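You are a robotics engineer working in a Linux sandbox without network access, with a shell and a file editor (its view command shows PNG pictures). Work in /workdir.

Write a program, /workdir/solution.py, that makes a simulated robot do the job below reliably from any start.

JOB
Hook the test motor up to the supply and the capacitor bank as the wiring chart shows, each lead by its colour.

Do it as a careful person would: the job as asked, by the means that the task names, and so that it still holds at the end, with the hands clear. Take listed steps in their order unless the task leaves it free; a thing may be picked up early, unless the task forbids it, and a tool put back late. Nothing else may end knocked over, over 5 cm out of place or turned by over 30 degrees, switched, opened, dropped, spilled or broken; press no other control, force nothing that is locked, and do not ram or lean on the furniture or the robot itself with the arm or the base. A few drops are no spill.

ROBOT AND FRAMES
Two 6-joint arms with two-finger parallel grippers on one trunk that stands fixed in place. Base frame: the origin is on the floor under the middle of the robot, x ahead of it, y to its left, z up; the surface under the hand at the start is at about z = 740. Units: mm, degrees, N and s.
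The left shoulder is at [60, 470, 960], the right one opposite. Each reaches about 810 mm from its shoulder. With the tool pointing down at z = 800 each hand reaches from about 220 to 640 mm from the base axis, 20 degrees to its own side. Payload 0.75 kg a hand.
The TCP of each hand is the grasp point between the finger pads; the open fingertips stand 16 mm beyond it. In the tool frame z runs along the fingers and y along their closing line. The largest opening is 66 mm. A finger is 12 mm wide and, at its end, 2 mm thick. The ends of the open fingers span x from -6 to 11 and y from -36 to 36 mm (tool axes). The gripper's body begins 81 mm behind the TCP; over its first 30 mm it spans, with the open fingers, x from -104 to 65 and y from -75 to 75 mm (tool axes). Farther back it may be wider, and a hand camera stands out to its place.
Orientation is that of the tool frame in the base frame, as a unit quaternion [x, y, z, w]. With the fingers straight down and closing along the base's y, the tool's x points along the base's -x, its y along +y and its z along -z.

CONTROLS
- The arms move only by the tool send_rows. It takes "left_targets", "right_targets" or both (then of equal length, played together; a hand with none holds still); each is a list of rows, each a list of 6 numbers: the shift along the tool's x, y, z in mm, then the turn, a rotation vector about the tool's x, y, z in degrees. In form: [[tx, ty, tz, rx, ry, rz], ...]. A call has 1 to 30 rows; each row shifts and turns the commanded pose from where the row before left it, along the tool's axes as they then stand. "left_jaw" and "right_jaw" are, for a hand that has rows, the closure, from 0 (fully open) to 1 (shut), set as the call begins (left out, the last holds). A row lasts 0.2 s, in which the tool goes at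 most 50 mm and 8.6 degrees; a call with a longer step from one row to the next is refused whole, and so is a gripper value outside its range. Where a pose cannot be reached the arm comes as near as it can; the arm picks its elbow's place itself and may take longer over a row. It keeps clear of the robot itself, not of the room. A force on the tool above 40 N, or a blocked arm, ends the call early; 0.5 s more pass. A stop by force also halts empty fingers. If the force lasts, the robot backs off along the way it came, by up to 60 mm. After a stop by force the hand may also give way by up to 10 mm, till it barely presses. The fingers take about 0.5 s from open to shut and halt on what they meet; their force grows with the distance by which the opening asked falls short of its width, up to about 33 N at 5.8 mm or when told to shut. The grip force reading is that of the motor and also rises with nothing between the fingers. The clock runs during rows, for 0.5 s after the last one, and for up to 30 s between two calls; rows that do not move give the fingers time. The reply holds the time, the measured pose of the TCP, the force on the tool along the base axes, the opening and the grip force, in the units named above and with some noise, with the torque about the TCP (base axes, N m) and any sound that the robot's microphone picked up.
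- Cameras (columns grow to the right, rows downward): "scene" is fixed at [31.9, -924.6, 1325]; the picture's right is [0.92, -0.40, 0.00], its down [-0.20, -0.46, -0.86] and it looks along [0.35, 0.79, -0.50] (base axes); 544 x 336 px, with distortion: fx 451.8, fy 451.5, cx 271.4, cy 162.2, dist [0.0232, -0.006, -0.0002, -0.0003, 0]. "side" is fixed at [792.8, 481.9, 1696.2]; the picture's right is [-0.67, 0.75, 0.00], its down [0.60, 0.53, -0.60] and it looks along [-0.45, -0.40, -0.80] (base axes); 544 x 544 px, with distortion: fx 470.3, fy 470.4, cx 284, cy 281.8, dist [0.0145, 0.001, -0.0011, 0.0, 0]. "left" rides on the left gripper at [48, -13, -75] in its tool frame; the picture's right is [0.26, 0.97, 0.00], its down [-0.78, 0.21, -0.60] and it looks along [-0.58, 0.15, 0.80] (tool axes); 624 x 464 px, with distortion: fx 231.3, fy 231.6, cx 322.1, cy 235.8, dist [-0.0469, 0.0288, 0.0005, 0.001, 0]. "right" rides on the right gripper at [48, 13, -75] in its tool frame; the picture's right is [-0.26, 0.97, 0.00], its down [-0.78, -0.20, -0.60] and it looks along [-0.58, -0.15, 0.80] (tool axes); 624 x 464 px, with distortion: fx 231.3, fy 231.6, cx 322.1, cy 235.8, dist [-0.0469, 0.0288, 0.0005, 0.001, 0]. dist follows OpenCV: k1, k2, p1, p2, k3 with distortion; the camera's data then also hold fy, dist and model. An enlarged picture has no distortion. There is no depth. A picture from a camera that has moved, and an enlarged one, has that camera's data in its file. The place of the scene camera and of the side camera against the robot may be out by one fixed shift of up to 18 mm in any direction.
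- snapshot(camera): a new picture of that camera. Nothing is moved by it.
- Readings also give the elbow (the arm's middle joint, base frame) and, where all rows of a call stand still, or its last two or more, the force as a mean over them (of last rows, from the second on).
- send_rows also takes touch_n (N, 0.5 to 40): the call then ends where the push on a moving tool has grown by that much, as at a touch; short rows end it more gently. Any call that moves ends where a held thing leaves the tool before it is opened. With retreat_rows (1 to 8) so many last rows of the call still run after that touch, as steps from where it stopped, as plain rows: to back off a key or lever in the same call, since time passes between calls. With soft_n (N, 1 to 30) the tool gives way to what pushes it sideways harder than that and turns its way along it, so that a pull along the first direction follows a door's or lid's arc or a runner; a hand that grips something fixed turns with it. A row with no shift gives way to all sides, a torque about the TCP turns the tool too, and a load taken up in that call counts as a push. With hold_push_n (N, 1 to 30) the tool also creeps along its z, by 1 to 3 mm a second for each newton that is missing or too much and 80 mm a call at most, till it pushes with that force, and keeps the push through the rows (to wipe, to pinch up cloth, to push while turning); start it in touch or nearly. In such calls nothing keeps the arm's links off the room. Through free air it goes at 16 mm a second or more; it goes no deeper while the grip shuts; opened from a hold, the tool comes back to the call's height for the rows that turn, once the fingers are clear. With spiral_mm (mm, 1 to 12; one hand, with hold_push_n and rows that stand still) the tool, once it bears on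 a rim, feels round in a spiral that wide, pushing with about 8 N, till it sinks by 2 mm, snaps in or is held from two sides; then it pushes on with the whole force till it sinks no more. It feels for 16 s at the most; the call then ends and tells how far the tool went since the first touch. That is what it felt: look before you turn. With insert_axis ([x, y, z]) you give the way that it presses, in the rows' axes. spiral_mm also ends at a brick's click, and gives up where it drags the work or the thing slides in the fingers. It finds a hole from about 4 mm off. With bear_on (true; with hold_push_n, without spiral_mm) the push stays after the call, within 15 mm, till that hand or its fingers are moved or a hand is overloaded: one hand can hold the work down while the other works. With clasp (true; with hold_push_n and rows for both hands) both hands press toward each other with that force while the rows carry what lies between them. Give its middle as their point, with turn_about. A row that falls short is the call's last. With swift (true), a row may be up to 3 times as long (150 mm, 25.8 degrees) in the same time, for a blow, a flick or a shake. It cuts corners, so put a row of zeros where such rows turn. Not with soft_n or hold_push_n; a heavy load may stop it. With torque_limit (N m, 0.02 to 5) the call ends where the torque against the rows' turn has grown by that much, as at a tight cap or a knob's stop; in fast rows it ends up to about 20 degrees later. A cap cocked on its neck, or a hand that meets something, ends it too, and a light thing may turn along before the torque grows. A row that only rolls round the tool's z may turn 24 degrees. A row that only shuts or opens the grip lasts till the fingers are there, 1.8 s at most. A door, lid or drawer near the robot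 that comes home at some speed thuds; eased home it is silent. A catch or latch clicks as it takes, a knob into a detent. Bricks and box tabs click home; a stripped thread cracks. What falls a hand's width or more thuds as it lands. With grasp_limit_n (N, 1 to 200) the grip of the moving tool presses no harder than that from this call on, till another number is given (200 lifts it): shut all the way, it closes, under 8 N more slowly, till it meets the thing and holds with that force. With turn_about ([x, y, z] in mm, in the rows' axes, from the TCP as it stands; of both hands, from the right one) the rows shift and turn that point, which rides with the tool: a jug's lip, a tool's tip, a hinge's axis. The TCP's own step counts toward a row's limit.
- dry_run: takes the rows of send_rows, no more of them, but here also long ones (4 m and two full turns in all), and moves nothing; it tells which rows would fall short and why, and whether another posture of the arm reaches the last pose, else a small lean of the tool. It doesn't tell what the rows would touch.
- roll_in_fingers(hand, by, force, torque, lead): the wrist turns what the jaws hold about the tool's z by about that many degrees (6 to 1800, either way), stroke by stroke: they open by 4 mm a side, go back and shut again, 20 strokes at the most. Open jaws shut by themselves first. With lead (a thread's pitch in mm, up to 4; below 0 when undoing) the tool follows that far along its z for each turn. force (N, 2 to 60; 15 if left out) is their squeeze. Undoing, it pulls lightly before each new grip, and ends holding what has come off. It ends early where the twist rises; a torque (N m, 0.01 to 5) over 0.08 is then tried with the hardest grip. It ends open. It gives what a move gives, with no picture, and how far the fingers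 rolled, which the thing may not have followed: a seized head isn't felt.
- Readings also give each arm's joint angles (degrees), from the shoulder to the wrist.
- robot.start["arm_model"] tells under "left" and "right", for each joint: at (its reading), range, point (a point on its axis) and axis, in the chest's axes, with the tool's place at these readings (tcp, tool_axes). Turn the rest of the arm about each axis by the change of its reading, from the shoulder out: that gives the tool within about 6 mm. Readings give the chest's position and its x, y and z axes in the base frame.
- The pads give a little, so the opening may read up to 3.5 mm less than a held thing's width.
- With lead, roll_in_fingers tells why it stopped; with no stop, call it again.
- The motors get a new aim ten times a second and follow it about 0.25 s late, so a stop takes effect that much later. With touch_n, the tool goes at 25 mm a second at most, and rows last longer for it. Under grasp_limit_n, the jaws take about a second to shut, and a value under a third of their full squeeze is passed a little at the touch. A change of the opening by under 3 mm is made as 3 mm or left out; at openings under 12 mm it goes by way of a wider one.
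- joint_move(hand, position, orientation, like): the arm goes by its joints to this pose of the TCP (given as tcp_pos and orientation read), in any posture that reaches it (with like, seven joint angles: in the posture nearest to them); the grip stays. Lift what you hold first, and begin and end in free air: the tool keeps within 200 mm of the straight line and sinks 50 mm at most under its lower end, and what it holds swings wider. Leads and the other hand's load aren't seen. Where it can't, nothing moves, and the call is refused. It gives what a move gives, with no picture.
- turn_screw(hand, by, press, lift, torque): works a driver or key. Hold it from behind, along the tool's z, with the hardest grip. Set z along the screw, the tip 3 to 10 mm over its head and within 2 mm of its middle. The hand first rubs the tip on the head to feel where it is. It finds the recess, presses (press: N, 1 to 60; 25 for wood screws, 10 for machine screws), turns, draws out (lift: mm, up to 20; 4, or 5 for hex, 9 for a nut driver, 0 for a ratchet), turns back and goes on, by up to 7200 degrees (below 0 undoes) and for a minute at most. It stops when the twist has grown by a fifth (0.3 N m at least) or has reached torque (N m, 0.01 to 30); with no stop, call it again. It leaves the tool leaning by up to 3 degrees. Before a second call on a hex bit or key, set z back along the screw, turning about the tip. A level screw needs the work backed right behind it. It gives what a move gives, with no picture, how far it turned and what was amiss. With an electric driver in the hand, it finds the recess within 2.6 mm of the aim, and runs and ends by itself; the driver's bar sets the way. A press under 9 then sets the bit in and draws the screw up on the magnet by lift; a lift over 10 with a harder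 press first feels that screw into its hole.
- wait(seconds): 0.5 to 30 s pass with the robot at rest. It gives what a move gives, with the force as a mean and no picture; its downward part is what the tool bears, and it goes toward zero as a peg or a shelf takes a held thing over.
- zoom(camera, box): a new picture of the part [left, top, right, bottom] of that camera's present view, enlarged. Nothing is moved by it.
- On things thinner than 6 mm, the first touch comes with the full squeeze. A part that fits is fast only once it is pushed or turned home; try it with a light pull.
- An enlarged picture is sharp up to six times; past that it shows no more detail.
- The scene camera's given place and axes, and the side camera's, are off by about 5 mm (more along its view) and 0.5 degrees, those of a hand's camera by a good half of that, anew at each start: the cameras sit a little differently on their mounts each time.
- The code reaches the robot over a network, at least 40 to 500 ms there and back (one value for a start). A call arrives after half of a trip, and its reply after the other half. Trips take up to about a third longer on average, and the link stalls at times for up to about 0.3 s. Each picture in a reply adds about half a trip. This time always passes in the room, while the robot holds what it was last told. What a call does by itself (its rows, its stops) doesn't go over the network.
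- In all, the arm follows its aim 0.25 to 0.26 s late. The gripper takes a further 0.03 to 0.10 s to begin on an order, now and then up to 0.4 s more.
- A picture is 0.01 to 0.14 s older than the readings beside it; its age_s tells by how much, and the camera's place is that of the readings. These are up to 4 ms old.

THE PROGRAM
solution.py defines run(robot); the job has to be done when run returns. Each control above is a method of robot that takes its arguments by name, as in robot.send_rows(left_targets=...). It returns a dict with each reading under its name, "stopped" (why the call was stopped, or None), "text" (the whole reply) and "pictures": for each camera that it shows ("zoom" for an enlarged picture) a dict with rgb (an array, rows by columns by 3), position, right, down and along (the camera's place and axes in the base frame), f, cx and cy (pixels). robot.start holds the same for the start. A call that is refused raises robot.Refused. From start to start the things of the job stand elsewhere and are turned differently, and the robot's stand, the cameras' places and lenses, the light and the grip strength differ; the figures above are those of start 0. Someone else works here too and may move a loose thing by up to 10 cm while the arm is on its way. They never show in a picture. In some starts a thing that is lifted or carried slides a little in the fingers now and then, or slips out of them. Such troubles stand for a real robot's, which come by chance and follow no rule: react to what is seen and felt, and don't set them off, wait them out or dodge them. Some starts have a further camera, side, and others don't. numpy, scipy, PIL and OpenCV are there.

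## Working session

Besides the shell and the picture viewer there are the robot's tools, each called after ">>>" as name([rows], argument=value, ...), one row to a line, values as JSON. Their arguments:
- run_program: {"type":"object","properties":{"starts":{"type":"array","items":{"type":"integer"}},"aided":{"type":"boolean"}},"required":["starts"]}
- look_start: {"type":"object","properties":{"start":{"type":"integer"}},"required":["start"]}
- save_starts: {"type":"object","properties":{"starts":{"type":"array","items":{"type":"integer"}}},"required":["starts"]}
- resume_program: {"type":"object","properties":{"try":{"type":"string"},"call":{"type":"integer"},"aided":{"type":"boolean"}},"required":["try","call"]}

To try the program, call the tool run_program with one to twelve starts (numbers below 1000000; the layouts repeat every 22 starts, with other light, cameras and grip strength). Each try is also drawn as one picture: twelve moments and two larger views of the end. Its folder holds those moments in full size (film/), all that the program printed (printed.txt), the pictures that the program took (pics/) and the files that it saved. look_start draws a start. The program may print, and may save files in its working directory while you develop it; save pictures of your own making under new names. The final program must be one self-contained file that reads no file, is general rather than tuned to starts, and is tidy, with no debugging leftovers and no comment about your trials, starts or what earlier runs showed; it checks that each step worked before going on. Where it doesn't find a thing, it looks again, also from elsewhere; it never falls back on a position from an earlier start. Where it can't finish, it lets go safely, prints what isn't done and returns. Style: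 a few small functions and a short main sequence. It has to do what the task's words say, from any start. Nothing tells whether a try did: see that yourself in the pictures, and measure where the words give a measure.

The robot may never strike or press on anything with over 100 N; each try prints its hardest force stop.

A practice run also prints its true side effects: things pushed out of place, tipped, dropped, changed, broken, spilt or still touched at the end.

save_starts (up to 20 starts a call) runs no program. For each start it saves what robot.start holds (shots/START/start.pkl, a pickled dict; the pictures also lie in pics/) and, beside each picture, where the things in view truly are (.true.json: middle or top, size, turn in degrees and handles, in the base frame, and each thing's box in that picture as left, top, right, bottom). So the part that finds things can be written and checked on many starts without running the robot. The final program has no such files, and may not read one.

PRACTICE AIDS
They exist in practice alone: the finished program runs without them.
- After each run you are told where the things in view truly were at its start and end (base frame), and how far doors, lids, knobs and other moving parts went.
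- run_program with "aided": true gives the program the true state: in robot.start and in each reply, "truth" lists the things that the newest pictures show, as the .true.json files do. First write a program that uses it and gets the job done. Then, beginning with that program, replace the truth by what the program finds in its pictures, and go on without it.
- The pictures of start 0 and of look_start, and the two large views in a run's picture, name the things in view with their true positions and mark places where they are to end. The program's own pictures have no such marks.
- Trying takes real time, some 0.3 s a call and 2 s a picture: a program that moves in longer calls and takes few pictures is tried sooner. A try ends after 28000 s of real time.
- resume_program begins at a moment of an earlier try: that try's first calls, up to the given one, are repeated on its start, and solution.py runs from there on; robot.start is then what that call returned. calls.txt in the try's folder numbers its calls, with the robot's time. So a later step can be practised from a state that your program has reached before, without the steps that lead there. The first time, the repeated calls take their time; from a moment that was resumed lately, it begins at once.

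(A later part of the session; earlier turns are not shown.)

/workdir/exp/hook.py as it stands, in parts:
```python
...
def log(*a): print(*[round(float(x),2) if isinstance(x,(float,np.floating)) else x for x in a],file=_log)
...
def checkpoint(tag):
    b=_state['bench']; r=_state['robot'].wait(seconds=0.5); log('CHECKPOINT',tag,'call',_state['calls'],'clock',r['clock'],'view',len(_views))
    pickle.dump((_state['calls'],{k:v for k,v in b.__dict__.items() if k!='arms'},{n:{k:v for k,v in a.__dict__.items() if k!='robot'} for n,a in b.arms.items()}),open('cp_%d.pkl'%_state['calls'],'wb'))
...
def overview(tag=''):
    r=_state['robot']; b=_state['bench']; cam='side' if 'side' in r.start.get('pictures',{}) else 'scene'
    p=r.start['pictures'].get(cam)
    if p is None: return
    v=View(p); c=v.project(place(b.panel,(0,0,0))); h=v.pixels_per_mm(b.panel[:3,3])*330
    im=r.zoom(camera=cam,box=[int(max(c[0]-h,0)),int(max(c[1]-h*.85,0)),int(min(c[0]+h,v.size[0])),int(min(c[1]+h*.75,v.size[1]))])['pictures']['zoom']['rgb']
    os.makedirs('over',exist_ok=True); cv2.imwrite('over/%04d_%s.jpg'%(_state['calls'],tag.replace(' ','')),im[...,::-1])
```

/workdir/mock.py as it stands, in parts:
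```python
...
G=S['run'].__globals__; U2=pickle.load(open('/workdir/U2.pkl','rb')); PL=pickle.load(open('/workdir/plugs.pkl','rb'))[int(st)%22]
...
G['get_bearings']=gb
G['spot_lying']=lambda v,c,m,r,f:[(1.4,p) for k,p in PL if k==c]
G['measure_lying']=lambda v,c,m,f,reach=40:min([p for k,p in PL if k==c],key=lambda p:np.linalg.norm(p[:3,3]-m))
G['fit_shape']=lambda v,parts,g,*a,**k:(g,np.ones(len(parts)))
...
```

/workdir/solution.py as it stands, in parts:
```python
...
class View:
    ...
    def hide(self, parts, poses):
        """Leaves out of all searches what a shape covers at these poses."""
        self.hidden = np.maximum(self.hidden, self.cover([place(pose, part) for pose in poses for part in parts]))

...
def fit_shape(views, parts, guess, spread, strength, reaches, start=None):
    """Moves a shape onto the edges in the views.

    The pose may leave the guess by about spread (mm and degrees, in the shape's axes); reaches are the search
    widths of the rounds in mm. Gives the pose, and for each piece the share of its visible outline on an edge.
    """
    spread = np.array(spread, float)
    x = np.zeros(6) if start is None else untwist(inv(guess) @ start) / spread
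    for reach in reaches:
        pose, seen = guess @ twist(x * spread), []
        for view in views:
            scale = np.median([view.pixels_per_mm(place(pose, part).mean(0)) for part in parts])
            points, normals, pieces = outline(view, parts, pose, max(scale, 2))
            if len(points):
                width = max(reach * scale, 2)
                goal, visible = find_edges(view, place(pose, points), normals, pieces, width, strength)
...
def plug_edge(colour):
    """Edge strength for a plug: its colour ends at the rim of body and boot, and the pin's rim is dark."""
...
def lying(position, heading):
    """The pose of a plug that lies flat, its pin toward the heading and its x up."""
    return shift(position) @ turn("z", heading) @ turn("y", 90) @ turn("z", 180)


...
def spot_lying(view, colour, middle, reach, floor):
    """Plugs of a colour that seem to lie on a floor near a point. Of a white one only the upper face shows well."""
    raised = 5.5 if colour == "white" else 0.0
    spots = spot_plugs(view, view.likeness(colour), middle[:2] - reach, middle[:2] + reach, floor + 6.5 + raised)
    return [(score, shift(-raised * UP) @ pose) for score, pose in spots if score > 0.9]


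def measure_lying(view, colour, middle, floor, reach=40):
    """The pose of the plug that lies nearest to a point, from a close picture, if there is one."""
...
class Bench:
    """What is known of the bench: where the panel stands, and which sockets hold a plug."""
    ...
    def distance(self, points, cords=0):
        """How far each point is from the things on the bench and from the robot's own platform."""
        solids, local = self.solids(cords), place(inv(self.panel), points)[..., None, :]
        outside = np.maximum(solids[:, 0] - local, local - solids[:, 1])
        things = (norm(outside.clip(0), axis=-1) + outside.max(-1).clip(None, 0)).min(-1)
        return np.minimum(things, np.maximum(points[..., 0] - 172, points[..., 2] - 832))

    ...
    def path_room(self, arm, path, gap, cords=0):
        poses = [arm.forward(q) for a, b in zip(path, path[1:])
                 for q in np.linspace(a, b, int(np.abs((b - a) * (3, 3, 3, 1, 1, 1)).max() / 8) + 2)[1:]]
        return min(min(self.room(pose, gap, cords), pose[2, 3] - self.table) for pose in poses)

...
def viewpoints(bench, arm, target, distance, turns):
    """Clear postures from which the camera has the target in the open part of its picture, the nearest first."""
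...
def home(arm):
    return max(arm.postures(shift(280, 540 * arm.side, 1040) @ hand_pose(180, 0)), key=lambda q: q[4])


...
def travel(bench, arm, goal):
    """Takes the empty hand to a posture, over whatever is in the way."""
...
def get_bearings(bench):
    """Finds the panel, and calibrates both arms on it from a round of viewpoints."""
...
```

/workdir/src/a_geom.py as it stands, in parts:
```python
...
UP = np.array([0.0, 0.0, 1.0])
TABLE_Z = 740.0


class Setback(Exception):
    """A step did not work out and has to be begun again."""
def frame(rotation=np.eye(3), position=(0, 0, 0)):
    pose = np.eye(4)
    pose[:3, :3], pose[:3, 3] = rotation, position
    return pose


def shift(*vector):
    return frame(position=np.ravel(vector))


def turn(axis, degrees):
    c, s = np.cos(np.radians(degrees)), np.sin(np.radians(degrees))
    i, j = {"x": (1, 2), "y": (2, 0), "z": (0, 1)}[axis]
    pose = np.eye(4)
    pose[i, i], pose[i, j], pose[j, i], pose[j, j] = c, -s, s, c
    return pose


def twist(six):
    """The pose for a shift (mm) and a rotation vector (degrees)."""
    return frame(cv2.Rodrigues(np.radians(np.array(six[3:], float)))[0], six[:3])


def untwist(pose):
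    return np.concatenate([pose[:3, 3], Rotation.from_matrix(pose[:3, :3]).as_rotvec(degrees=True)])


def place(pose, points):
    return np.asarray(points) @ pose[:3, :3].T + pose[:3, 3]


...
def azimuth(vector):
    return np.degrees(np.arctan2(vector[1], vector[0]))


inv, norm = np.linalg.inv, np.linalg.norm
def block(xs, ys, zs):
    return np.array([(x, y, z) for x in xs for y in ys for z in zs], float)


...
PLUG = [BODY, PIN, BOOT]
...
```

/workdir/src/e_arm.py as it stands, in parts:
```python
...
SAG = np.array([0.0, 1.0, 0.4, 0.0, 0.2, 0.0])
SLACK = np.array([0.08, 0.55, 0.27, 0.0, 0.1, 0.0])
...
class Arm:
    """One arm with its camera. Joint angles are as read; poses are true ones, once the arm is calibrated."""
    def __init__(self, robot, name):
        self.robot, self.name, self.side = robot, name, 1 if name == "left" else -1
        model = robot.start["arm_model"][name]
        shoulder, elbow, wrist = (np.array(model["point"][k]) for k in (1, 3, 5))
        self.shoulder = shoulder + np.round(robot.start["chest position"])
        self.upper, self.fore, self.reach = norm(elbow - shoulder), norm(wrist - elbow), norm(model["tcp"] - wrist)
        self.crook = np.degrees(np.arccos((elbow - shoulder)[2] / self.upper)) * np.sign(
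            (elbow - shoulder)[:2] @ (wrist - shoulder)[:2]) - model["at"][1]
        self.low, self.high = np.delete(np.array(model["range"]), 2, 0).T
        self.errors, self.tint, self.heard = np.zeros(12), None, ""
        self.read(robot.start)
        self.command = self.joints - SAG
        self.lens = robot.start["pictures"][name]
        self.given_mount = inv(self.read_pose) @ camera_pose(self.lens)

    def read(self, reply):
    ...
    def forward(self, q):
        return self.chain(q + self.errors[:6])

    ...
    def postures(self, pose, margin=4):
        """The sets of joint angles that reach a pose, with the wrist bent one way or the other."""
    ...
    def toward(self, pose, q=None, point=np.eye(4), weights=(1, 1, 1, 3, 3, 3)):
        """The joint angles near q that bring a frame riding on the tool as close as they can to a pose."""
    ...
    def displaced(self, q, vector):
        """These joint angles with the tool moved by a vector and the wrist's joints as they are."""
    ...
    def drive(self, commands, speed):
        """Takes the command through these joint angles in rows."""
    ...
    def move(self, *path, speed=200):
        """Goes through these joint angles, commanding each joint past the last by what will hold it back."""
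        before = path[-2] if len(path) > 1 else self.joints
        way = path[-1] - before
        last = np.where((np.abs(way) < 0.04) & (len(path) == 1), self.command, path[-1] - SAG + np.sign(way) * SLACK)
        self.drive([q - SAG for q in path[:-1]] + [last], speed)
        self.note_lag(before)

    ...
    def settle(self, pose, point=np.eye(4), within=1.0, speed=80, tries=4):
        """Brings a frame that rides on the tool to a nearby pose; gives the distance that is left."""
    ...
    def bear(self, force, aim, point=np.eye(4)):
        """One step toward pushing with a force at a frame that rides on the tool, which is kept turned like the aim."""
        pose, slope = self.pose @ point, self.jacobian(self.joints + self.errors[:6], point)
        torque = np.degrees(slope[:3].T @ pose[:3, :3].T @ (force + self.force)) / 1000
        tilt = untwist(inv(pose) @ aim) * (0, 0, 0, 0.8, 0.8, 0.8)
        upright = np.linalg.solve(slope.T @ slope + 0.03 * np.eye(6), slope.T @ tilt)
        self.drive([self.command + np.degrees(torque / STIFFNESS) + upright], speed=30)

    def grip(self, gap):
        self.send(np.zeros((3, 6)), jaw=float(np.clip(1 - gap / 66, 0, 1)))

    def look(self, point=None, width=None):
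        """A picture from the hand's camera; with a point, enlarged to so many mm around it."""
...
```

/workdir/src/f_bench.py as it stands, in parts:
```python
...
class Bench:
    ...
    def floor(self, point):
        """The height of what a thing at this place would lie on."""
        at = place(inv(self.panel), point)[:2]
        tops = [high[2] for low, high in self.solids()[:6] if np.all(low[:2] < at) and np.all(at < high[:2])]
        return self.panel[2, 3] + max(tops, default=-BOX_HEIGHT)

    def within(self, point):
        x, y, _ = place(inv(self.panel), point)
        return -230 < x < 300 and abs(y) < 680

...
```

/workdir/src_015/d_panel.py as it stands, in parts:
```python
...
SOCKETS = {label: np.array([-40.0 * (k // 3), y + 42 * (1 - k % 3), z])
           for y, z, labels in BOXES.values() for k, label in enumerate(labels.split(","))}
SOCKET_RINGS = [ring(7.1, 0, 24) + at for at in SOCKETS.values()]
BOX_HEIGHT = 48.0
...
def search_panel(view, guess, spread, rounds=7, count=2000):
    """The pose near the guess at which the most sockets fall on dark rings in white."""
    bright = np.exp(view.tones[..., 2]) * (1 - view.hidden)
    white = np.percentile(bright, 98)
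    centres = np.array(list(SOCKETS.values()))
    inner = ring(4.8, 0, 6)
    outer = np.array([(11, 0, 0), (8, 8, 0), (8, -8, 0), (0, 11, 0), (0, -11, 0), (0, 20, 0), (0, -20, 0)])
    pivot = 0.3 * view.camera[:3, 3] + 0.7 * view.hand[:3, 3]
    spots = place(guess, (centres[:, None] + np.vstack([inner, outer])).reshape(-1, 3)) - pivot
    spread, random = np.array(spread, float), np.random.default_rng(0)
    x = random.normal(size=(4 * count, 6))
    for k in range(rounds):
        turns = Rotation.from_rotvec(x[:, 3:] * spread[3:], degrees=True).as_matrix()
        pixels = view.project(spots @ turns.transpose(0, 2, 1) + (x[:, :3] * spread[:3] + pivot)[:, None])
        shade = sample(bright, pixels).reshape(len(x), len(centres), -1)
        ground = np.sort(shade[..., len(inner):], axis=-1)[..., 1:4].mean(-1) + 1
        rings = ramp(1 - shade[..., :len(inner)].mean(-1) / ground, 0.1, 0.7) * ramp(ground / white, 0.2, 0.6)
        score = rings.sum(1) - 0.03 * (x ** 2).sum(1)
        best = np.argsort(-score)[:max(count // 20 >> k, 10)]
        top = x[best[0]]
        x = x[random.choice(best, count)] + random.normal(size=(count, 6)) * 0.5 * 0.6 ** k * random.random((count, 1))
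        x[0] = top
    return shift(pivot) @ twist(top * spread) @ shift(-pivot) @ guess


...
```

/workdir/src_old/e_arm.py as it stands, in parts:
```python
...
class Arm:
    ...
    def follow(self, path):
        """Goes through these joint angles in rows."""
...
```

```bash
cd /workdir && cat > src/g_plan.py <<'E'


OPENING = 28
# Lean of the hand toward the cord, turn about the vertical, lean to the side and turn about the fingers' length.
PLUGGING_GRIPS = [(lean, *skew, 0) for lean in (35, 28, 20) for skew in ((0, 0), (8, 0), (-8, 0), (0, 12), (0, -12))]
MOVING_GRIPS = list(product((35, 20, 0, -20, -35), (0,), (0, 15, -15, 28, -28), (0, 180)))


def hand_on_plug(lean, yaw=0, roll=0, back=0):
    """The hand's pose in the frame of a lying plug, with the fingertips just down on what the plug lies on."""
    pose = (shift(0, 0, -3) @ turn("x", yaw) @ turn("z", roll) @ turn("y", lean - 90) @ turn("z", back)
            @ shift(0, 0, -11.5))
    tips = place(pose, block((-5.5, 5.5), (-OPENING / 2, OPENING / 2), (16.5,)))
    return shift(-6.5 - tips[:, 0].min(), 0, 0) @ pose


def squared(grip):
    """The grip as it is once the fingers have squared the plug."""
    return grip[0], 0, 0, grip[3]


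def levelled(plug):
    """A plug's pose without its roll, and without a slope that is too slight to matter."""
    slope = np.degrees(np.arcsin(plug[2, 2]))
    return lying(plug[:3, 3], azimuth(plug[:, 2])) @ turn("y", slope if abs(slope) > 12 else 0)


def seated(bench, socket, yaw=0.0):
    """A plug's pose in a socket; at no yaw the face that lay up is toward the robot."""
    return bench.panel @ shift(SOCKETS[socket]) @ turn("z", yaw) @ turn("y", 180) @ shift(0, 0, -14)


def ease(bench, arm, q, gap):
    """How comfortable a posture is: 0 at best, and less the nearer it is to a thing or to a limit of the arm."""
    room = bench.room(arm.forward(q), gap)
    limits = min((q - arm.low).min(), (arm.high - q).min(), abs(q[4]) - 3, q[2] - arm.crook - 12)
    return -np.inf if room < 0 else min(room - 12, 0) + min(limits - 15, 0)


def plugging_postures(bench, arm, socket, held):
    """Ways to put the held plug into a socket, as (ease, posture, yaw)."""
    found = []
    for yaw in range(-60, 61, 10):
        for q in arm.postures(seated(bench, socket, yaw) @ inv(held)):
            if any(above[4] * q[4] > 0 for above in arm.postures(shift(25 * UP) @ arm.forward(q))):
                found.append((ease(bench, arm, q, 24) - abs(yaw) / 8, q, yaw))
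    return [way for way in found if way[0] > -np.inf]


def grasping_postures(bench, arm, plug, grips):
    """Ways to take a lying plug, as (ease, posture, grip)."""
    found = [(ease(bench, arm, q, OPENING) - (abs(grip[1]) + abs(grip[2])) / 2, q, grip)
             for grip in grips for q in arm.postures(plug @ hand_on_plug(*grip))]
    return [way for way in found if way[0] > -np.inf]


def best_like(ways, q):
    """The best of the ways that have the wrist bent to the same side as a posture, if there is one."""
    return max((way for way in ways if way[1][4] * q[4] > 0), key=lambda way: way[0], default=None)


def trailing(arm, held, start, goal, other_end):
    """From -1 to 1: how well the cord keeps to the side of its other end while the wrist turns."""
    halfway = arm.forward((start + goal) / 2)
    across = np.cross(UP, halfway[:3, 2]) / max(norm(halfway[:2, 2]), 0.1)
    return -np.tanh((other_end - arm.forward(goal)[:3, 3]) @ across / 40) * (halfway @ held)[:3, 2] @ across


class Planner:
    """Finds ways to get a plug into one socket, directly or by first laying it down somewhere better."""

    def __init__(self, bench, socket, other_socket):
        self.bench, self.socket = bench, socket
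        self.anchor = seated(bench, other_socket)[:3, 3] if other_socket in bench.filled else None
        self.goals = {(arm, lean): plugging_postures(bench, arm, socket, inv(hand_on_plug(lean)))
                      for arm in bench.arms.values() for lean in {grip[0] for grip in PLUGGING_GRIPS}}

    def direct(self, plug, grips=PLUGGING_GRIPS):
        plans, other_end = [], plug[:3, 3] if self.anchor is None else self.anchor
        for arm in self.bench.arms.values():
            for taking, q, grip in grasping_postures(self.bench, arm, plug, grips):
                way = best_like(self.goals[arm, grip[0]], q)
                if way:
                    cord = trailing(arm, inv(hand_on_plug(grip[0])), q, way[1], other_end)
                    score = taking + way[0] + (grip[0] - 35) / 3 + 8 * (cord - 1)
                    plans.append(SimpleNamespace(score=score, arm=arm, plug=plug, grip=grip, posture=q, direct=True))
        return plans

    def places(self, plug):
        """Good places to lay down a plug that came from this pose, as (score, pose)."""
        found, anchor = [], place(plug, (0, 0, -170)) if self.anchor is None else self.anchor
        for x, y, heading in product((-165, -125, -60, 10, 80, 150), range(-440, 441, 55), range(0, 360, 30)):
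            pose = self.bench.panel @ lying((x, y, 6.5 - BOX_HEIGHT), heading)
            cord = (pose[:3, 3] - anchor)[:2]
            along = cord @ pose[:2, 2] / norm(cord)
            if 130 < norm(cord) < 340 and along > 0 and norm((pose - plug)[:3, 3]) > 40 and \
                    self.bench.distance(place(pose, block((0,), (0,), (30, 0, -40, -70)))).min() > 35:
                score = max((plan.score for plan in self.direct(pose, [(35, 0, 0, 0), (28, 0, 0, 0)])), default=-70)
                found.append((score + 25 * (along - 1) - abs(norm(cord) - 270) / 20, pose))
        return sorted(found, key=lambda item: -item[0])[:40]

    def laying_postures(self, arm, grip, places):
        """Ways to lay down a plug that is held with this grip, as (score, posture, the plug's pose)."""
        return [(score + putting, q, pose) for score, pose in places
                for putting, q, _ in grasping_postures(self.bench, arm, pose, [squared(grip)])]

    def by_moving(self, plug):
        plans, places, layings = [], self.places(plug), {}
        for arm in self.bench.arms.values():
            for taking, q, grip in grasping_postures(self.bench, arm, plug, MOVING_GRIPS):
                if (arm, squared(grip)) not in layings:
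                    layings[arm, squared(grip)] = self.laying_postures(arm, grip, places)
                way = best_like(layings[arm, squared(grip)], q)
                if way:
                    score = taking + way[0] - 20 - np.abs(way[1] - q).max() / 30
                    plans.append(SimpleNamespace(score=score, arm=arm, plug=plug, grip=grip, posture=q, direct=False))
        return plans

    def choose(self, plugs, whim):
        """The plan to follow. Of two plugs the awkward one goes first; whim varies the choice after a setback."""
        options = [self.direct(plug) for plug in plugs]
        options = [plans for plans in options if max((plan.score for plan in plans), default=-np.inf) > -32]
        plans = min(options, key=lambda plans: max(plan.score for plan in plans)) if options else []
        if whim or not plans:
            plans = [plan for plug in plugs for plan in self.direct(plug) + self.by_moving(plug)]
        return max(plans, key=lambda plan: plan.score + whim * RANDOM.normal(), default=None)


def carrying_path(bench, arm, goal):
    """Postures that take a held plug up, across while the wrist turns, and down to a goal."""
    start = arm.joints
    a, b = arm.forward(start)[:3, 3], arm.forward(goal)[:3, 3]
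    paths = []
    for height in (130, 160, 190, 220):
        path = []
        for share in np.linspace(0, 1, 7):
            q = start + share * (goal - start)
            path.append(arm.displaced(q, np.r_[(a + share * (b - a))[:2], bench.table + height] - arm.forward(q)[:3, 3]))
        paths.append(path)
    return max(paths, key=lambda path: min(bench.path_room(arm, path, 12, cords=20), 10)) + [goal]
E
cat > src/h_search.py <<'E'


SURVEYS = [(110, 330), (110, -330), (60, 500), (60, -500), (-130, 200), (-130, -200), (130, 170), (130, -170),
           (-130, 0), (-130, 420), (-130, -420), (0, 130), (0, -130)]


def use_arm(bench, arm):
    """Sends the other arm out of the way."""
    for other in bench.arms.values():
        if other is not arm and np.abs(other.joints - home(other)).max() > 5:
            travel(bench, other, home(other))


def look_at(bench, target):
    """Takes the nearer hand to where it sees a point from above, and gives that arm, if either can."""
    for arm in sorted(bench.arms.values(), key=lambda arm: -arm.side * target[1]):
        for q in viewpoints(bench, arm, target, 310, product(range(0, 360, 30), (18, 35)))[:1]:
            use_arm(bench, arm)
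            travel(bench, arm, q)
            return arm


def step_aside(bench, arm, point):
    """Swings the hand about 100 mm round the shoulder, toward a point if there is room."""
    step = np.eye(6)[0] * np.degrees(100 / norm((arm.pose[:3, 3] - arm.shoulder)[:2]))
    arm.move(max((arm.joints + step, arm.joints - step), key=lambda q: min(
        bench.path_room(arm, [arm.joints, q], arm.gap, cords=40), 20) - norm((arm.forward(q) @ arm.mount)[:3, 3] - point) / 50))


def loose_view(bench, arm, *close_up):
    """A picture without the plugs that are in their sockets."""
    view = arm.look(*close_up)
    view.hide(PLUG, [seated(bench, *item) for item in bench.filled.items()])
    return view


def survey(bench, arm, colour, target, known):
    """The further plugs of a colour that show from where the hand is, measured from two sides."""
    def new(point):
        return bench.within(point) and all(norm(place(plug, (0, 0, -8)) - point) > 22 for plug in known + plugs)

    plugs, sightings, floors = [], [], bench.table + np.arange(0, 73, 8)
    view = loose_view(bench, arm)
    spots = [pose[:3, 3] for _, pose in spot_lying([view], colour, target, 280, floors[:1]) if new(pose[:3, 3])]
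    for spot in spots[:6]:
        view = loose_view(bench, arm, spot, 110)
        if spot_lying([view], colour, spot, 45, floors[:1]):
            sightings.append((spot, view))
    if sightings:
        step_aside(bench, arm, sightings[0][0])
    for spot, first in sightings:
        raised = spot + (first.camera[:3, 3] - spot) * 0.08
        views = [first, loose_view(bench, arm, raised, 130)]
        for score, guess in spot_lying(views, colour, raised, 65, floors)[:6]:
            if new(guess[:3, 3]) and (plug := measure_lying(views, colour, score, guess)) is not None:
                if bench.floor(plug[:3, 3]) < plug[2, 3] + 4:
                    plugs.append(plug)
    return plugs


def find_plugs(bench, colour, count, near):
    """Looks round the bench for loose plugs of a colour, beginning at a point."""
    targets = [place(bench.panel, (x, y, -BOX_HEIGHT)) for x, y in SURVEYS]
    targets = [near] + sorted(targets[:2], key=lambda target: norm(target - near)) + targets[2:]
    plugs, more = [], 2
    while targets and len(plugs) < count and more:
        if plugs or len(targets) < len(SURVEYS) - 1:
            targets.sort(key=lambda target: norm(target - (plugs[0][:3, 3] if plugs else near)))
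        more -= bool(plugs)
        target = targets.pop(0)
        arm = look_at(bench, target)
        if arm is not None:
            plugs += survey(bench, arm, colour, target, plugs)
    for plug in plugs:
        x, y, _ = place(inv(bench.panel), plug[:3, 3])
        if abs(y) < 230:
            bench.chart_front[np.sign(y)] = max(bench.chart_front[np.sign(y)], x + 45)
    log(' plugs', [(place(inv(bench.panel), p[:3, 3]).round(), round(azimuth(p[:, 2])), round(np.degrees(np.arcsin(p[2, 2])))) for p in plugs])
    return [levelled(plug) for plug in plugs]
E
git mv 2>/dev/null; rm src/h_act.py; cat > src/i_act.py <<'E'


def touch_down(arm, pose):
    """Lowers the hand to a pose, and on till the fingertips rest lightly on what is under them."""
    for depth in (3, 6):
        goal = arm.toward(shift(-depth * UP) @ pose)
        arm.drive([goal - SAG + np.sign(goal - arm.joints) * SLACK], speed=30)
        if arm.pose[2, 3] > pose[2, 3] - depth + 1.5:
            break
    log('  down', untwist(inv(pose) @ arm.pose), (arm.pose - pose)[2, 3], arm.force)
    arm.drive([arm.joints - SAG + np.sign(goal - arm.joints) * SLACK], speed=30)


def measure_held(arm, colour, held):
    """Where the plug is between the fingers, given about where it should be."""
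    if not 10 < arm.gap < 14:
        raise Setback(f"the fingers are {arm.gap} mm apart")
    view = arm.look(place(arm.pose @ held, (0, 0, 4)), 64)
    if colour != "black":
        view.hidden[:] = 0
    guess = view.hand @ held
    fits = [fit_shape([view], PLUG, guess, (2.5, 1.5, 4, 1.5, 7, 1.5), plug_edge(colour), (3, 1.5, 0.8, 0.5),
                      guess @ shift(x, 0, z)) for x, z in product((0, -4, 4), (0, -5, 5))]
    pose, shares = max(fits, key=lambda fit: fit[1] @ (1, 0.4, 0.5))
    change = untwist(inv(guess) @ pose)
    log('  held', view.n, change, shares, arm.gap)
    if shares @ (1, 0.4, 0.5) < 0.7:
        raise Setback("the plug does not show between the fingers")
    return held @ twist(change)


def let_go(arm):
    """Opens the fingers a little and draws them back along their length."""
    arm.grip(25)
    arm.move(*(arm.toward(arm.pose @ shift(0, 0, -way)) for way in (20, 40, 60)), speed=80)


def pick(bench, colour, plan):
    """Takes a lying plug and lifts it; gives its pose in the tool frame."""
    arm, plug, grip = plan.arm, plan.plug, hand_on_plug(*plan.grip)
    use_arm(bench, arm)
    arm.grip(OPENING)
    travel(bench, arm, arm.toward(shift(45 * UP) @ plug @ grip, plan.posture))
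    for width, height in ((90, 14), (64, 6)):
        views = [loose_view(bench, arm, plug[:3, 3], width)]
        spots = spot_lying(views, colour, plug[:3, 3], 40, [plug[2, 3] - 6.5])
        spots = [s for s in spots if norm((s[1] - plug)[:3, 3]) < 12 and s[1][:3, 2] @ plug[:3, 2] > 0.7]
        score, middle = (spots[0][0], spots[0][1][:3, 3]) if spots else (0.7, plug[:3, 3])
        seen = measure_lying(views, colour, score, frame(plug[:3, :3], middle), (1.5, 3, 3, 6, 4, 8))
        log('  hover', views[0].n, None if seen is None else untwist(inv(plan.plug) @ seen))
        if seen is None:
            raise Setback("the plug is not where it was")
        plug = levelled(seen)
        arm.settle(shift(height * UP) @ plug @ grip, within=height / 4)
    touch_down(arm, plug @ grip)
    arm.grip(0)
    arm.move(arm.displaced(arm.joints, 45 * UP), speed=80)
    return measure_held(arm, colour, inv(hand_on_plug(*squared(plan.grip)))) if plan.direct else None


def lay_down(planner, plan):
    """Lays the held plug where it can be taken well, and gives that place."""
    arm = plan.arm
    ways = planner.laying_postures(arm, plan.grip, planner.places(plan.plug))
    way = best_like([(score - np.abs(q - arm.joints).max() / 30, q, pose) for score, q, pose in ways], arm.joints)
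    _, q, plug = way or (0, plan.posture, plan.plug)
    log('  lay', place(inv(planner.bench.panel), plug[:3, 3]), azimuth(plug[:, 2]), q, way and way[0])
    hand = arm.forward(q)
    arm.move(*carrying_path(planner.bench, arm, arm.displaced(q, 45 * UP)), speed=150)
    arm.settle(shift(7 * UP) @ hand, within=2)
    touch_down(arm, shift(2 * UP) @ hand)
    let_go(arm)
    return plug[:3, 3]


def aim_at(bench, arm, colour, socket, yaw, held):
    """Brings the pin close over its socket; gives the plug's poses in the tool and when home, as last seen."""
    goal = seated(bench, socket, yaw)
    for height in (22, 7):
        arm.settle(goal @ shift(0, 0, 14 - height), held @ shift(0, 0, 28), within=height / 6)
        change = untwist(inv(held) @ measure_held(arm, colour, held))
        held = held @ twist(change * (1 if np.abs(change / (3, 2, 2, 5, 9, 5)).max() > 1 else 0.5))
        view = loose_view(bench, arm)
        view.hide(PLUG, [view.hand @ held])
        panel, shares = fit_shape([view], SOCKET_RINGS, bench.panel, (2, 2, 2, 0.7, 0.7, 0.7), dark_edge, (2.5, 1.5, 0.7))
        goal = panel @ inv(bench.panel) @ seated(bench, socket, yaw)
        log('  aim', view.n, (goal - seated(bench, socket, yaw))[:3, 3], untwist(inv(bench.panel) @ panel)[3:], (shares > 0.6).sum(), shares[list(SOCKETS).index(socket)])
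    return held, goal


def depth_in(arm, held, goal):
    """How far the pin is in its socket: 14 mm when the plug is home."""
    return 14 + (inv(goal) @ arm.pose @ held)[2, 3]


def enter(arm, held, goal):
    """Pecks at the socket till the pin goes into its mouth; tells whether it did."""
    tip = held @ shift(0, 0, 28)
    for offset in (0, 1.8, -1.8, 3.6, -3.6):
        mouth = goal @ shift(offset, 0, 14)
        arm.settle(mouth @ shift(0, 0, -3), tip, within=0.8, speed=30, tries=3)
        log('  over', offset, untwist(inv(goal @ shift(0, 0, 14)) @ arm.pose @ tip), arm.force)
        for depth in (0.5, 4, 6.5):
            arm.move(arm.toward(mouth @ shift(0, 0, depth), point=tip), speed=30)
            log('  enter', depth, untwist(inv(goal @ shift(0, 0, 14)) @ arm.pose @ tip), arm.force)
            if depth_in(arm, held, goal) > 3.2:
                return True
    return False


def press_home(arm, held, goal):
    """Pushes the plug straight down, harder and harder, till it snaps in; then takes the load off."""
    arm.heard, point, aim = "", held @ shift(0, 0, 22), arm.pose @ held
    for force in (10, 17, 23, 27, 30, 32, 34, 35, 36, 36.5, 37):
        arm.bear(-force * UP, aim, point)
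        log('  press', force, untwist(inv(goal @ shift(0,0,14)) @ arm.pose @ held @ shift(0,0,28)), arm.force, arm.heard)
        if "snap" in arm.heard or (force > 20 and depth_in(arm, held, goal) < 4.5):
            break
    for force in (12, 3, 0):
        arm.bear(-force * UP, aim, point)
    log('  unload', untwist(inv(goal @ shift(0,0,14)) @ arm.pose @ held @ shift(0,0,28)), arm.force)
    return "snap" in arm.heard


def plug_in(bench, arm, colour, socket, held):
    """Carries the held plug to a socket and seats it; tells whether it did."""
    ways = plugging_postures(bench, arm, socket, held)
    way = best_like([(score - np.abs(q - arm.joints).max() / 50, q, yaw) for score, q, yaw in ways], arm.joints)
    if way is None:
        log('  no way')
        return False
    _, q, yaw = way
    log('  carry', arm.joints, q, yaw)
    arm.move(*carrying_path(bench, arm, arm.displaced(q, 55 * UP)), speed=150)
    for _ in range(2):
        held, goal = aim_at(bench, arm, colour, socket, yaw, held)
        if enter(arm, held, goal) and press_home(arm, held, goal):
            bench.filled[socket] = yaw
            let_go(arm)
            return True
    arm.settle(goal @ shift(0, 0, -20), held @ shift(0, 0, 28), within=5)
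    return False
E
cat > src/j_main.py <<'E'


CHART = {"red": ("230 V", "U1"), "blue": ("N", "U2"), "white": ("TEMP", "TH"), "black": ("COM", "Z1"),
         "green": ("EARTH", "PE"), "yellow": ("20 uF", "Z2")}


def recover(bench, planner, plan):
    """After a setback: puts down what the hand still holds, and raises both hands."""
    for arm in bench.arms.values():
        try:
            arm.move(arm.displaced(arm.joints, 30 * UP), speed=80)
            if plan is not None and arm is plan.arm and arm.shut and arm.gap > 2:
                lay_down(planner, plan)
        except Setback as setback:
            log(' setback in recovery', setback)
        arm.grip(OPENING)


def connect(bench, colour, sockets, near):
    """Gets both plugs of a lead into their sockets, the nearer socket first; gives the place where it last lay."""
    setbacks = 0
    for _ in range(12):
        open_sockets, planner, plan = [socket for socket in sockets if socket not in bench.filled], None, None
        if not open_sockets:
            break
        checkpoint(colour + ' ' + str(open_sockets))
        try:
            plugs = find_plugs(bench, colour, len(open_sockets), near)
            if not plugs:
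                raise Setback("no plug in sight")
            socket, other = sorted(sockets, key=lambda s: (s in bench.filled, norm((seated(bench, s) - plugs[0])[:3, 3])))
            planner = Planner(bench, socket, other)
            plan = planner.choose(plugs, whim=4 * max(setbacks - 1, 0))
            if plan is None:
                raise Setback("the plug is out of reach")
            log(' plan', socket, plan.score, plan.arm.name, plan.grip, plan.posture, plan.direct)
            near = max(plugs, key=lambda plug: plug is not plan.plug)[:3, 3]
            held = pick(bench, colour, plan)
            if plan.direct and plug_in(bench, plan.arm, colour, socket, held):
                log(' seated', socket)
                setbacks = 0
            else:
                near = lay_down(planner, plan)
            overview(socket)
        except Setback as setback:
            log(' setback', setback)
            overview('setback')
            setbacks += 1
            recover(bench, planner, plan)
            if setbacks >= GIVE_UP:
                break
    return near


GIVE_UP = 3


def run(robot):
    bench = Bench({name: Arm(robot, name) for name in ("left", "right")})
    get_bearings(bench)
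    log(untwist(bench.panel), *[a.errors for a in bench.arms.values()])
    near = place(bench.panel, (110, 330, -BOX_HEIGHT))
    for colour, sockets in CHART.items():
        near = connect(bench, colour, sockets, near)
    for arm in bench.arms.values():
        travel(bench, arm, home(arm))
    overview('end')
    for colour, sockets in CHART.items():
        for socket in sockets:
            if socket not in bench.filled:
                print(f"Not done: the {colour} lead is not plugged into {socket}.")
E
python3 - <<'E'
def sub(f,a,b,n=1):
    s=open(f).read(); assert a in s,(f,a); open(f,'w').write(s.replace(a,b,n))
sub('src/a_geom.py','TABLE_Z = 740.0\n','TABLE_Z = 740.0\nRANDOM = np.random.default_rng(0)\n')
sub('src/d_panel.py','spread, random = np.array(spread, float), np.random.default_rng(0)\n    x = random.normal','spread = np.array(spread, float)\n    x = RANDOM.normal')
sub('src/d_panel.py','x[random.choice(best, count)] + random.normal(size=(count, 6)) * 0.5 * 0.6 ** k * random.random','x[RANDOM.choice(best, count)] + RANDOM.normal(size=(count, 6)) * 0.5 * 0.6 ** k * RANDOM.random')
sub('src/e_arm.py','self.errors, self.tint, self.heard = np.zeros(12), None, ""','self.errors, self.tint, self.heard, self.shut = np.zeros(12), None, "", False')
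sub('src/e_arm.py','''    def grip(self, gap):
''','''    def grip(self, gap):
        self.shut = gap == 0
''')
s=open('mock.py').read()
s=s.replace("G['spot_lying']=lambda v,c,m,r,f:[(1.4,p) for k,p in PL if k==c]","G['spot_lying']=lambda v,c,m,r,f:[(1.4,p) for k,p in PL if k==c and np.abs(p[:2,3]-m[:2]).max()<r]")
s=s.replace("G['measure_lying']=lambda v,c,m,f,reach=40:min([p for k,p in PL if k==c],key=lambda p:np.linalg.norm(p[:3,3]-m))","""G['measure_lying']=lambda v,c,s,g,*a:g
_pick,_lay=G['pick'],G['lay_down']
def pick(b,c,plan):
    r=_pick(b,c,plan); i=min(range(len(PL)),key=lambda i:np.linalg.norm((PL[i][1]-plan.plug)[:3,3])); pick.c=PL.pop(i)[0]; return r
def lay(pl,plan):
    lg=G['let_go']; G['let_go']=lambda a:(PL.append((pick.c,a.pose@G['inv'](G['hand_on_plug'](*G['squared'](plan.grip))))),lg(a)); r=_lay(pl,plan); G['let_go']=lg; return r
G['pick'],G['lay_down']=pick,lay
G['overview']=lambda t:None""")
open('mock.py','w').write(s)
E
cat > mk.sh <<'E'
#!/bin/bash
cd /workdir; cat src/[a-y]_*.py exp/hook.py "$@" > solution.py; python3 -m py_compile solution.py
E
./mk.sh; time python3 mock.py 8; grep -v "over\|enter\|press\|unload\|held\|aim\|hover\|down" /tmp/mock/log.txt
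```

```text
Not done: the yellow lead is not plugged into 20 uF.
Not done: the yellow lead is not plugged into Z2.
mock done 491
[445.8 102.3 788.    0.    0.    0. ] [0. 0. 0. 0. 0. 0. 0. 0. 0. 0. 0. 0.] [0. 0. 0. 0. 0. 0. 0. 0. 0. 0. 0. 0.]
CHECKPOINT red ['230 V', 'U1'] call 3 clock 0.0 view 0
 plugs [(array([167., 384., -42.]), 30, 0), (array([189., 345., -42.]), 30, 0)]
 plan 230 V -5.7 left (35, -8, 0, 0) [  8.6  44.6  90.4 128.3 -21.8  75.4] True
  carry [  8.7  37.9  94.  127.1 -21.7  76.7] [ 43.7  23.9 133.1  60.5 -40.6 -24.6] 0
 seated 230 V
CHECKPOINT red ['U1'] call 51 clock 0.0 view 12
 plugs [(array([167., 384., -42.]), 30, 0)]
 plan U1 -1.52 left (35, 0, 0, 0) [  5.8  42.3  95.4 121.6 -23.2  86.8] True
  carry [  6.   35.4  99.  120.4 -23.1  88.1] [ 57.   34.5 111.1  86.3 -43.5 -43.6] 0
 seated U1
CHECKPOINT blue ['N', 'U2'] call 89 clock 0.0 view 22
 plugs [(array([127., 485., -42.]), 24, 0), (array([145., 444., -42.]), 24, 0)]
 plan N -7.18 left (28, 0, 0, 0) [-10.2  37.7 101.6 153.9 -14.7  37.5] True
  carry [-10.1  30.7 105.3 152.8 -14.3  38.7] [ 50.9  30.  127.7  63.8 -49.8 -22.6] 0
 seated N
CHECKPOINT blue ['U2'] call 132 clock 0.0 view 34
 plugs [(array([145., 444., -42.]), 24, 0)]
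 plan U2 -3.67 left (28, 0, 0, 0) [ -4.5  39.3  98.2 149.8 -18.2  46.2] True
  carry [ -4.4  32.3 101.9 148.8 -17.8  47.4] [ 61.6  41.1 103.   85.3 -51.2 -41.5] 0
 seated U2
CHECKPOINT white ['TEMP', 'TH'] call 170 clock 0.0 view 44
 plugs [(array([ 180., -194.,  -42.]), -5, 0), (array([ 176., -239.,  -42.]), -5, 0)]
 plan TH -35.99 right (35, 0, 0, 180) [ 38.2  60.4  56.6 -36.   41.8  66. ] False
  lay [ 150.  -440.   -41.5] -60.0 [ 26.9  54.8  68.2 -40.6  61.7 108.2] -10.54
CHECKPOINT white ['TEMP', 'TH'] call 207 clock 0.0 view 53
 plugs [(array([ 180., -194.,  -42.]), -5, 0), (array([ 151., -441.,  -46.]), -60, 0)]
 plan TH -9.0 right (35, 0, 0, 0) [ 26.7  55.4  67.9 139.3 -61.5 108.4] True
  carry [ 26.7  47.4  72.  139.1 -60.9 108.8] [ 67.1  57.1  62.3 111.  -23.5 -96.3] 40
 seated TH
CHECKPOINT white ['TEMP'] call 257 clock 0.0 view 65
 plugs [(array([ 180., -194.,  -42.]), -5, 0)]
 plan TEMP -46.49 right (35, 0, 15, 180) [ 38.2  60.8  56.4 -28.1  30.4  68.2] False
  lay [-165.  -220.   -41.5] -90.0 [ 65.1  53.8  70.5 -14.   88.2 159.7] -13.17
CHECKPOINT white ['TEMP'] call 290 clock 0.0 view 70
 plugs [(array([-164., -220.,  -46.]), -90, 0)]
 plan TEMP -6.61 left (35, 0, 0, 0) [  64.4   52.4   74.4 -144.2  -25.2  -54.6] True
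  carry [  64.2   45.    78.  -143.5  -24.6  -55.4] [ 49.7  21.6 138.9  63.7 -44.2 -21.4] 0
 seated TEMP
CHECKPOINT black ['COM', 'Z1'] call 342 clock 0.0 view 80
 plugs [(array([  58., -462.,  -42.]), -32, 0), (array([  34., -500.,  -42.]), -32, 0)]
 plan COM -1.45 right (35, 0, 0, 0) [ 27.5  34.8 112.5 111.7 -32.2 119.1] True
  carry [ 27.7  25.9 116.2 110.6 -32.1 120.4] [ 64.7  47.3  80.8 107.6 -51.  -66.2] 0
 seated COM
CHECKPOINT black ['Z1'] call 393 clock 0.0 view 92
 plugs [(array([  34., -500.,  -42.]), -32, 0)]
 plan Z1 -4.73 right (35, 0, 0, 0) [ 23.7  31.1 121.5 100.8 -28.9 128. ] True
  carry [ 23.7  21.8 125.3  99.2 -28.5 129.7] [ 66.8  56.8  62.9 112.  -47.6 -79.7] 10
 seated Z1
CHECKPOINT green ['EARTH', 'PE'] call 440 clock 0.0 view 102
 plugs [(array([ 52., 312., -42.]), 27, 0), (array([ 73., 272., -42.]), 27, 0)]
 plan EARTH -18.09 left (20, 0, 0, 0) [ 18.4  34.5 105.3 150.1 -29.3  70.2] True
  carry [ 18.6  26.8 109.1 149.5 -28.8  71. ] [ 59.   33.6 132.9  64.1 -63.5 -12.9] 0
 seated EARTH
CHECKPOINT green ['PE'] call 499 clock 0.0 view 116
 plugs [(array([ 52., 312., -42.]), 27, 0)]
 plan PE -11.96 left (20, 0, 0, 0) [ 13.7  30.8 113.1 147.  -24.2  69.6] True
  carry [ 13.8  21.8 116.8 146.  -23.7  70.7] [ 68.2  43.1 107.4  81.2 -62.  -31.2] 0
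 seated PE
CHECKPOINT yellow ['20 uF', 'Z2'] call 545 clock 0.0 view 126
 plugs []
 setback no plug in sight
CHECKPOINT yellow ['20 uF', 'Z2'] call 584 clock 0.0 view 140
 plugs []
 setback no plug in sight
CHECKPOINT yellow ['20 uF', 'Z2'] call 621 clock 0.0 view 154
 plugs []
 setback no plug in sight
real	0m21.021s
user	0m20.256s
sys	0m0.441s
```

>>> run_program(starts=[22,30,27,35])

```text
start 22: the program ran to its end; ended at 2442 s after 1808 calls; force stops 2, the hardest at 40 N; side effects: none; picture: runs/016_start22/film.png
truly, at the start (base frame, mm): red test lead middle [278.0, 359.0, 745.0]; red test plug middle [412.0, 359.0, 747.0], turned -103.0 degrees; red test plug middle [404.0, 315.0, 746.0], turned -98.0 degrees; blue test lead middle [292.0, 400.0, 744.0]; blue test plug middle [383.0, 487.0, 746.0], turned -65.0 degrees; blue test plug middle [423.0, 453.0, 746.0], turned -62.0 degrees; green test lead middle [340.0, 243.0, 743.0]; green test plug middle [472.0, 218.0, 746.0], turned -111.0 degrees; green test plug middle [456.0, 176.0, 746.0], turned -111.0 degrees; white test lead middle [422.0, -354.0, 744.0]; white test plug middle [546.0, -297.0, 746.0], turned -74.0 degrees; white test plug middle [551.0, -339.0, 746.0], turned -80.0 degrees; black test lead middle [455.0, -414.0, 744.0]; black test plug middle [586.0, -439.0, 746.0], turned -110.0 degrees; black test plug middle [571.0, -482.0, 746.0], turned -111.0 degrees; yellow test lead middle [341.0, -353.0, 745.0]
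truly, at the end (base frame, mm): red test lead middle [400.0, 87.0, 809.0]; red test plug middle [351.0, 115.0, 803.0], turned 85.0 degrees; red test plug middle [351.0, -8.0, 795.0], turned -1.0 degrees; blue test lead middle [387.0, 40.0, 825.0]; blue test plug middle [351.0, 73.0, 803.0], turned 88.0 degrees; blue test plug middle [351.0, -50.0, 795.0], turned 90.0 degrees; green test lead middle [364.0, 38.0, 844.0]; green test plug middle [311.0, -50.0, 795.0], turned 89.0 degrees; green test plug middle [311.0, 73.0, 803.0], turned 127.0 degrees; white test lead middle [372.0, 72.0, 837.0]; white test plug middle [311.0, -8.0, 795.0], turned 140.0 degrees; white test plug middle [311.0, 115.0, 804.0], turned 49.0 degrees; black test lead middle [430.0, -32.0, 802.0]; black test plug middle [401.0, -69.0, 747.0], turned -128.0 degrees; black test plug middle [397.0, -137.0, 750.0], turned -93.0 degrees; yellow test lead middle [379.0, -92.0, 823.0]
Not done: the black lead is not plugged into COM.
Not done: the black lead is not plugged into Z1.
Not done: the yellow lead is not plugged into Z2.

start 30: the program ran to its end; ended at 1319 s after 1011 calls; force stops 2, the hardest at 44 N; side effects: none; picture: runs/016_start30/film.png
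truly, at the start (base frame, mm): red test lead middle [518.0, 403.0, 744.0]; red test plug middle [618.0, 490.0, 746.0], turned -60.0 degrees; red test plug middle [641.0, 451.0, 746.0], turned -60.0 degrees; blue test lead middle [467.0, 516.0, 743.0]; blue test plug middle [579.0, 590.0, 746.0], turned -66.0 degrees; blue test plug middle [597.0, 549.0, 746.0], turned -66.0 degrees; green test lead middle [389.0, 358.0, 743.0]; green test plug middle [504.0, 417.0, 746.0], turned -63.0 degrees; green test plug middle [524.0, 377.0, 746.0], turned -63.0 degrees; white test lead middle [507.0, -144.0, 743.0]; white test plug middle [633.0, -92.0, 746.0], turned -95.0 degrees; white test plug middle [629.0, -137.0, 746.0], turned -95.0 degrees; black test lead middle [386.0, -311.0, 743.0]; black test plug middle [510.0, -363.0, 746.0], turned -122.0 degrees; black test plug middle [486.0, -401.0, 746.0], turned -122.0 degrees; yellow test lead middle [565.0, -163.0, 748.0]
truly, at the end (base frame, mm): red test lead middle [421.0, 169.0, 815.0]; red test plug middle [451.0, 142.0, 795.0], turned 89.0 degrees; red test plug middle [451.0, 265.0, 803.0], turned 85.0 degrees; blue test lead middle [391.0, 149.0, 802.0]; blue test plug middle [451.0, 223.0, 803.0], turned 86.0 degrees; blue test plug middle [451.0, 100.0, 795.0], turned -91.0 degrees; green test lead middle [469.0, 171.0, 901.0]; green test plug middle [411.0, 100.0, 795.0], turned 87.0 degrees; green test plug middle [411.0, 223.0, 803.0], turned 87.0 degrees; white test lead middle [535.0, -245.0, 748.0]; white test plug middle [606.0, -348.0, 759.0], turned -176.0 degrees; white test plug middle [614.0, -339.0, 746.0], turned -156.0 degrees; black test lead middle [386.0, -311.0, 743.0]; black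 test plug middle [510.0, -363.0, 746.0], turned -122.0 degrees; black test plug middle [486.0, -401.0, 746.0], turned -122.0 degrees; yellow test lead middle [557.0, -204.0, 744.0]
Not done: the white lead is not plugged into TEMP.
Not done: the white lead is not plugged into TH.
Not done: the black lead is not plugged into COM.
Not done: the black lead is not plugged into Z1.
Not done: the yellow lead is not plugged into 20 uF.
Not done: the yellow lead is not plugged into Z2.

start 27: the program crashed; ended at 1834 s after 1160 calls; force stops 11, the hardest at 40 N; side effects: mt white lead is still touched; picture: runs/016_start27/film.png
truly, at the start (base frame, mm): red test lead middle [510.0, 320.0, 743.0]; red test plug middle [638.0, 281.0, 746.0], turned -117.0 degrees; red test plug middle [618.0, 241.0, 746.0], turned -117.0 degrees; blue test lead middle [395.0, 437.0, 743.0]; blue test plug middle [529.0, 433.0, 746.0], turned -101.0 degrees; blue test plug middle [520.0, 389.0, 746.0], turned -101.0 degrees; green test lead middle [406.0, 213.0, 743.0]; green test plug middle [522.0, 273.0, 746.0], turned -65.0 degrees; green test plug middle [541.0, 233.0, 746.0], turned -65.0 degrees; white test lead middle [495.0, -182.0, 769.0]; white test plug middle [611.0, -225.0, 746.0], turned -116.0 degrees; white test plug middle [591.0, -265.0, 746.0], turned -116.0 degrees; black test lead middle [440.0, -512.0, 743.0]; black test plug middle [574.0, -500.0, 746.0], turned -95.0 degrees; black test plug middle [570.0, -545.0, 746.0], turned -95.0 degrees; yellow test lead middle [428.0, -394.0, 743.0]
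truly, at the end (base frame, mm): red test lead middle [474.0, 172.0, 792.0]; red test plug middle [455.0, 352.0, 746.0], turned -160.0 degrees; red test plug middle [451.0, 115.0, 803.0], turned -94.0 degrees; blue test lead middle [479.0, 67.0, 822.0]; blue test plug middle [451.0, 73.0, 803.0], turned 87.0 degrees; blue test plug middle [451.0, -50.0, 795.0], turned -22.0 degrees; green test lead middle [405.0, 212.0, 743.0]; green test plug middle [516.0, 281.0, 746.0], turned -57.0 degrees; green test plug middle [541.0, 233.0, 746.0], turned -65.0 degrees; white test lead middle [382.0, 10.0, 916.0]; white test plug middle [411.0, -9.0, 796.0], turned 85.0 degrees; white test plug middle [410.0, 113.0, 804.0], turned 37.0 degrees; black test lead middle [440.0, -512.0, 743.0]; black test plug middle [574.0, -500.0, 746.0], turned -95.0 degrees; black test plug middle [570.0, -545.0, 746.0], turned -95.0 degrees; yellow test lead middle [428.0, -394.0, 743.0]
Traceback (most recent call last):
  File "solution.py", line 1157, in run
    travel(bench, arm, home(arm))
    ~~~~~~^^^^^^^^^^^^^^^^^^^^^^^
  File "solution.py", line 705, in travel
    arm.move(*rest, speed=240)
    ~~~~~~~~^^^^^^^^^^^^^^^^^^
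  File "solution.py", line 509, in move
    self.drive([q - SAG for q in path[:-1]] + [last], speed)
    ~~~~~~~~~~^^^^^^^^^^^^^^^^^^^^^^^^^^^^^^^^^^^^^^^^^^^^^^
  File "solution.py", line 502, in drive
    self.send(np.vstack([part, np.zeros((2, 6))]))
    ~~~~~~~~~^^^^^^^^^^^^^^^^^^^^^^^^^^^^^^^^^^^^^
  File "solution.py", line 483, in send
    self.check()
    ~~~~~~~~~~^^
  File "solution.py", line 488, in check
    raise Setback(self.reply["stopped"])
<run_path>.Setback: stopped in row 3 (right hand): the force on the tool passed its limit at 40 N (the readings are from after the stop); the commanded pose is now the measured one

start 35: the program ran to its end; ended at 1612 s after 906 calls; force stops 1, the hardest at 40 N; side effects: none; picture: runs/016_start35/film.png
truly, at the start (base frame, mm): red test lead middle [575.0, 347.0, 743.0]; red test plug middle [690.0, 416.0, 746.0], turned -69.0 degrees; red test plug middle [706.0, 374.0, 746.0], turned -69.0 degrees; blue test lead middle [394.0, 469.0, 743.0]; blue test plug middle [482.0, 569.0, 746.0], turned -51.0 degrees; blue test plug middle [510.0, 535.0, 746.0], turned -51.0 degrees; green test lead middle [563.0, 284.0, 744.0]; green test plug middle [666.0, 296.0, 746.0], turned -57.0 degrees; green test plug middle [690.0, 258.0, 746.0], turned -57.0 degrees; white test lead middle [397.0, -249.0, 744.0]; white test plug middle [531.0, -248.0, 747.0], turned -101.0 degrees; white test plug middle [525.0, -293.0, 747.0], turned -98.0 degrees; black test lead middle [589.0, -391.0, 743.0]; black test plug middle [717.0, -348.0, 746.0], turned -85.0 degrees; black test plug middle [721.0, -393.0, 746.0], turned -85.0 degrees; yellow test lead middle [471.0, -258.0, 743.0]
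truly, at the end (base frame, mm): red test lead middle [575.0, 347.0, 743.0]; red test plug middle [690.0, 416.0, 746.0], turned -69.0 degrees; red test plug middle [706.0, 374.0, 746.0], turned -69.0 degrees; blue test lead middle [470.0, 658.0, 757.0]; blue test plug middle [365.0, 641.0, 746.0], turned 56.0 degrees; blue test plug middle [525.0, 596.0, 746.0], turned 99.0 degrees; green test lead middle [563.0, 284.0, 744.0]; green test plug middle [666.0, 296.0, 746.0], turned -57.0 degrees; green test plug middle [690.0, 258.0, 746.0], turned -57.0 degrees; white test lead middle [406.0, -174.0, 743.0]; white test plug middle [521.0, -243.0, 746.0], turned -119.0 degrees; white test plug middle [499.0, -265.0, 747.0], turned -139.0 degrees; black test lead middle [589.0, -391.0, 743.0]; black test plug middle [717.0, -348.0, 746.0], turned -85.0 degrees; black test plug middle [721.0, -393.0, 746.0], turned -85.0 degrees; yellow test lead middle [466.0, -199.0, 773.0]
Not done: the red lead is not plugged into 230 V.
Not done: the red lead is not plugged into U1.
Not done: the blue lead is not plugged into N.
Not done: the blue lead is not plugged into U2.
Not done: the white lead is not plugged into TEMP.
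Not done: the white lead is not plugged into TH.
Not done: the black lead is not plugged into COM.
Not done: the black lead is not plugged into Z1.
Not done: the green lead is not plugged into EARTH.
Not done: the green lead is not plugged into PE.
Not done: the yellow lead is not plugged into 20 uF.
Not done: the yellow lead is not plugged into Z2.
```

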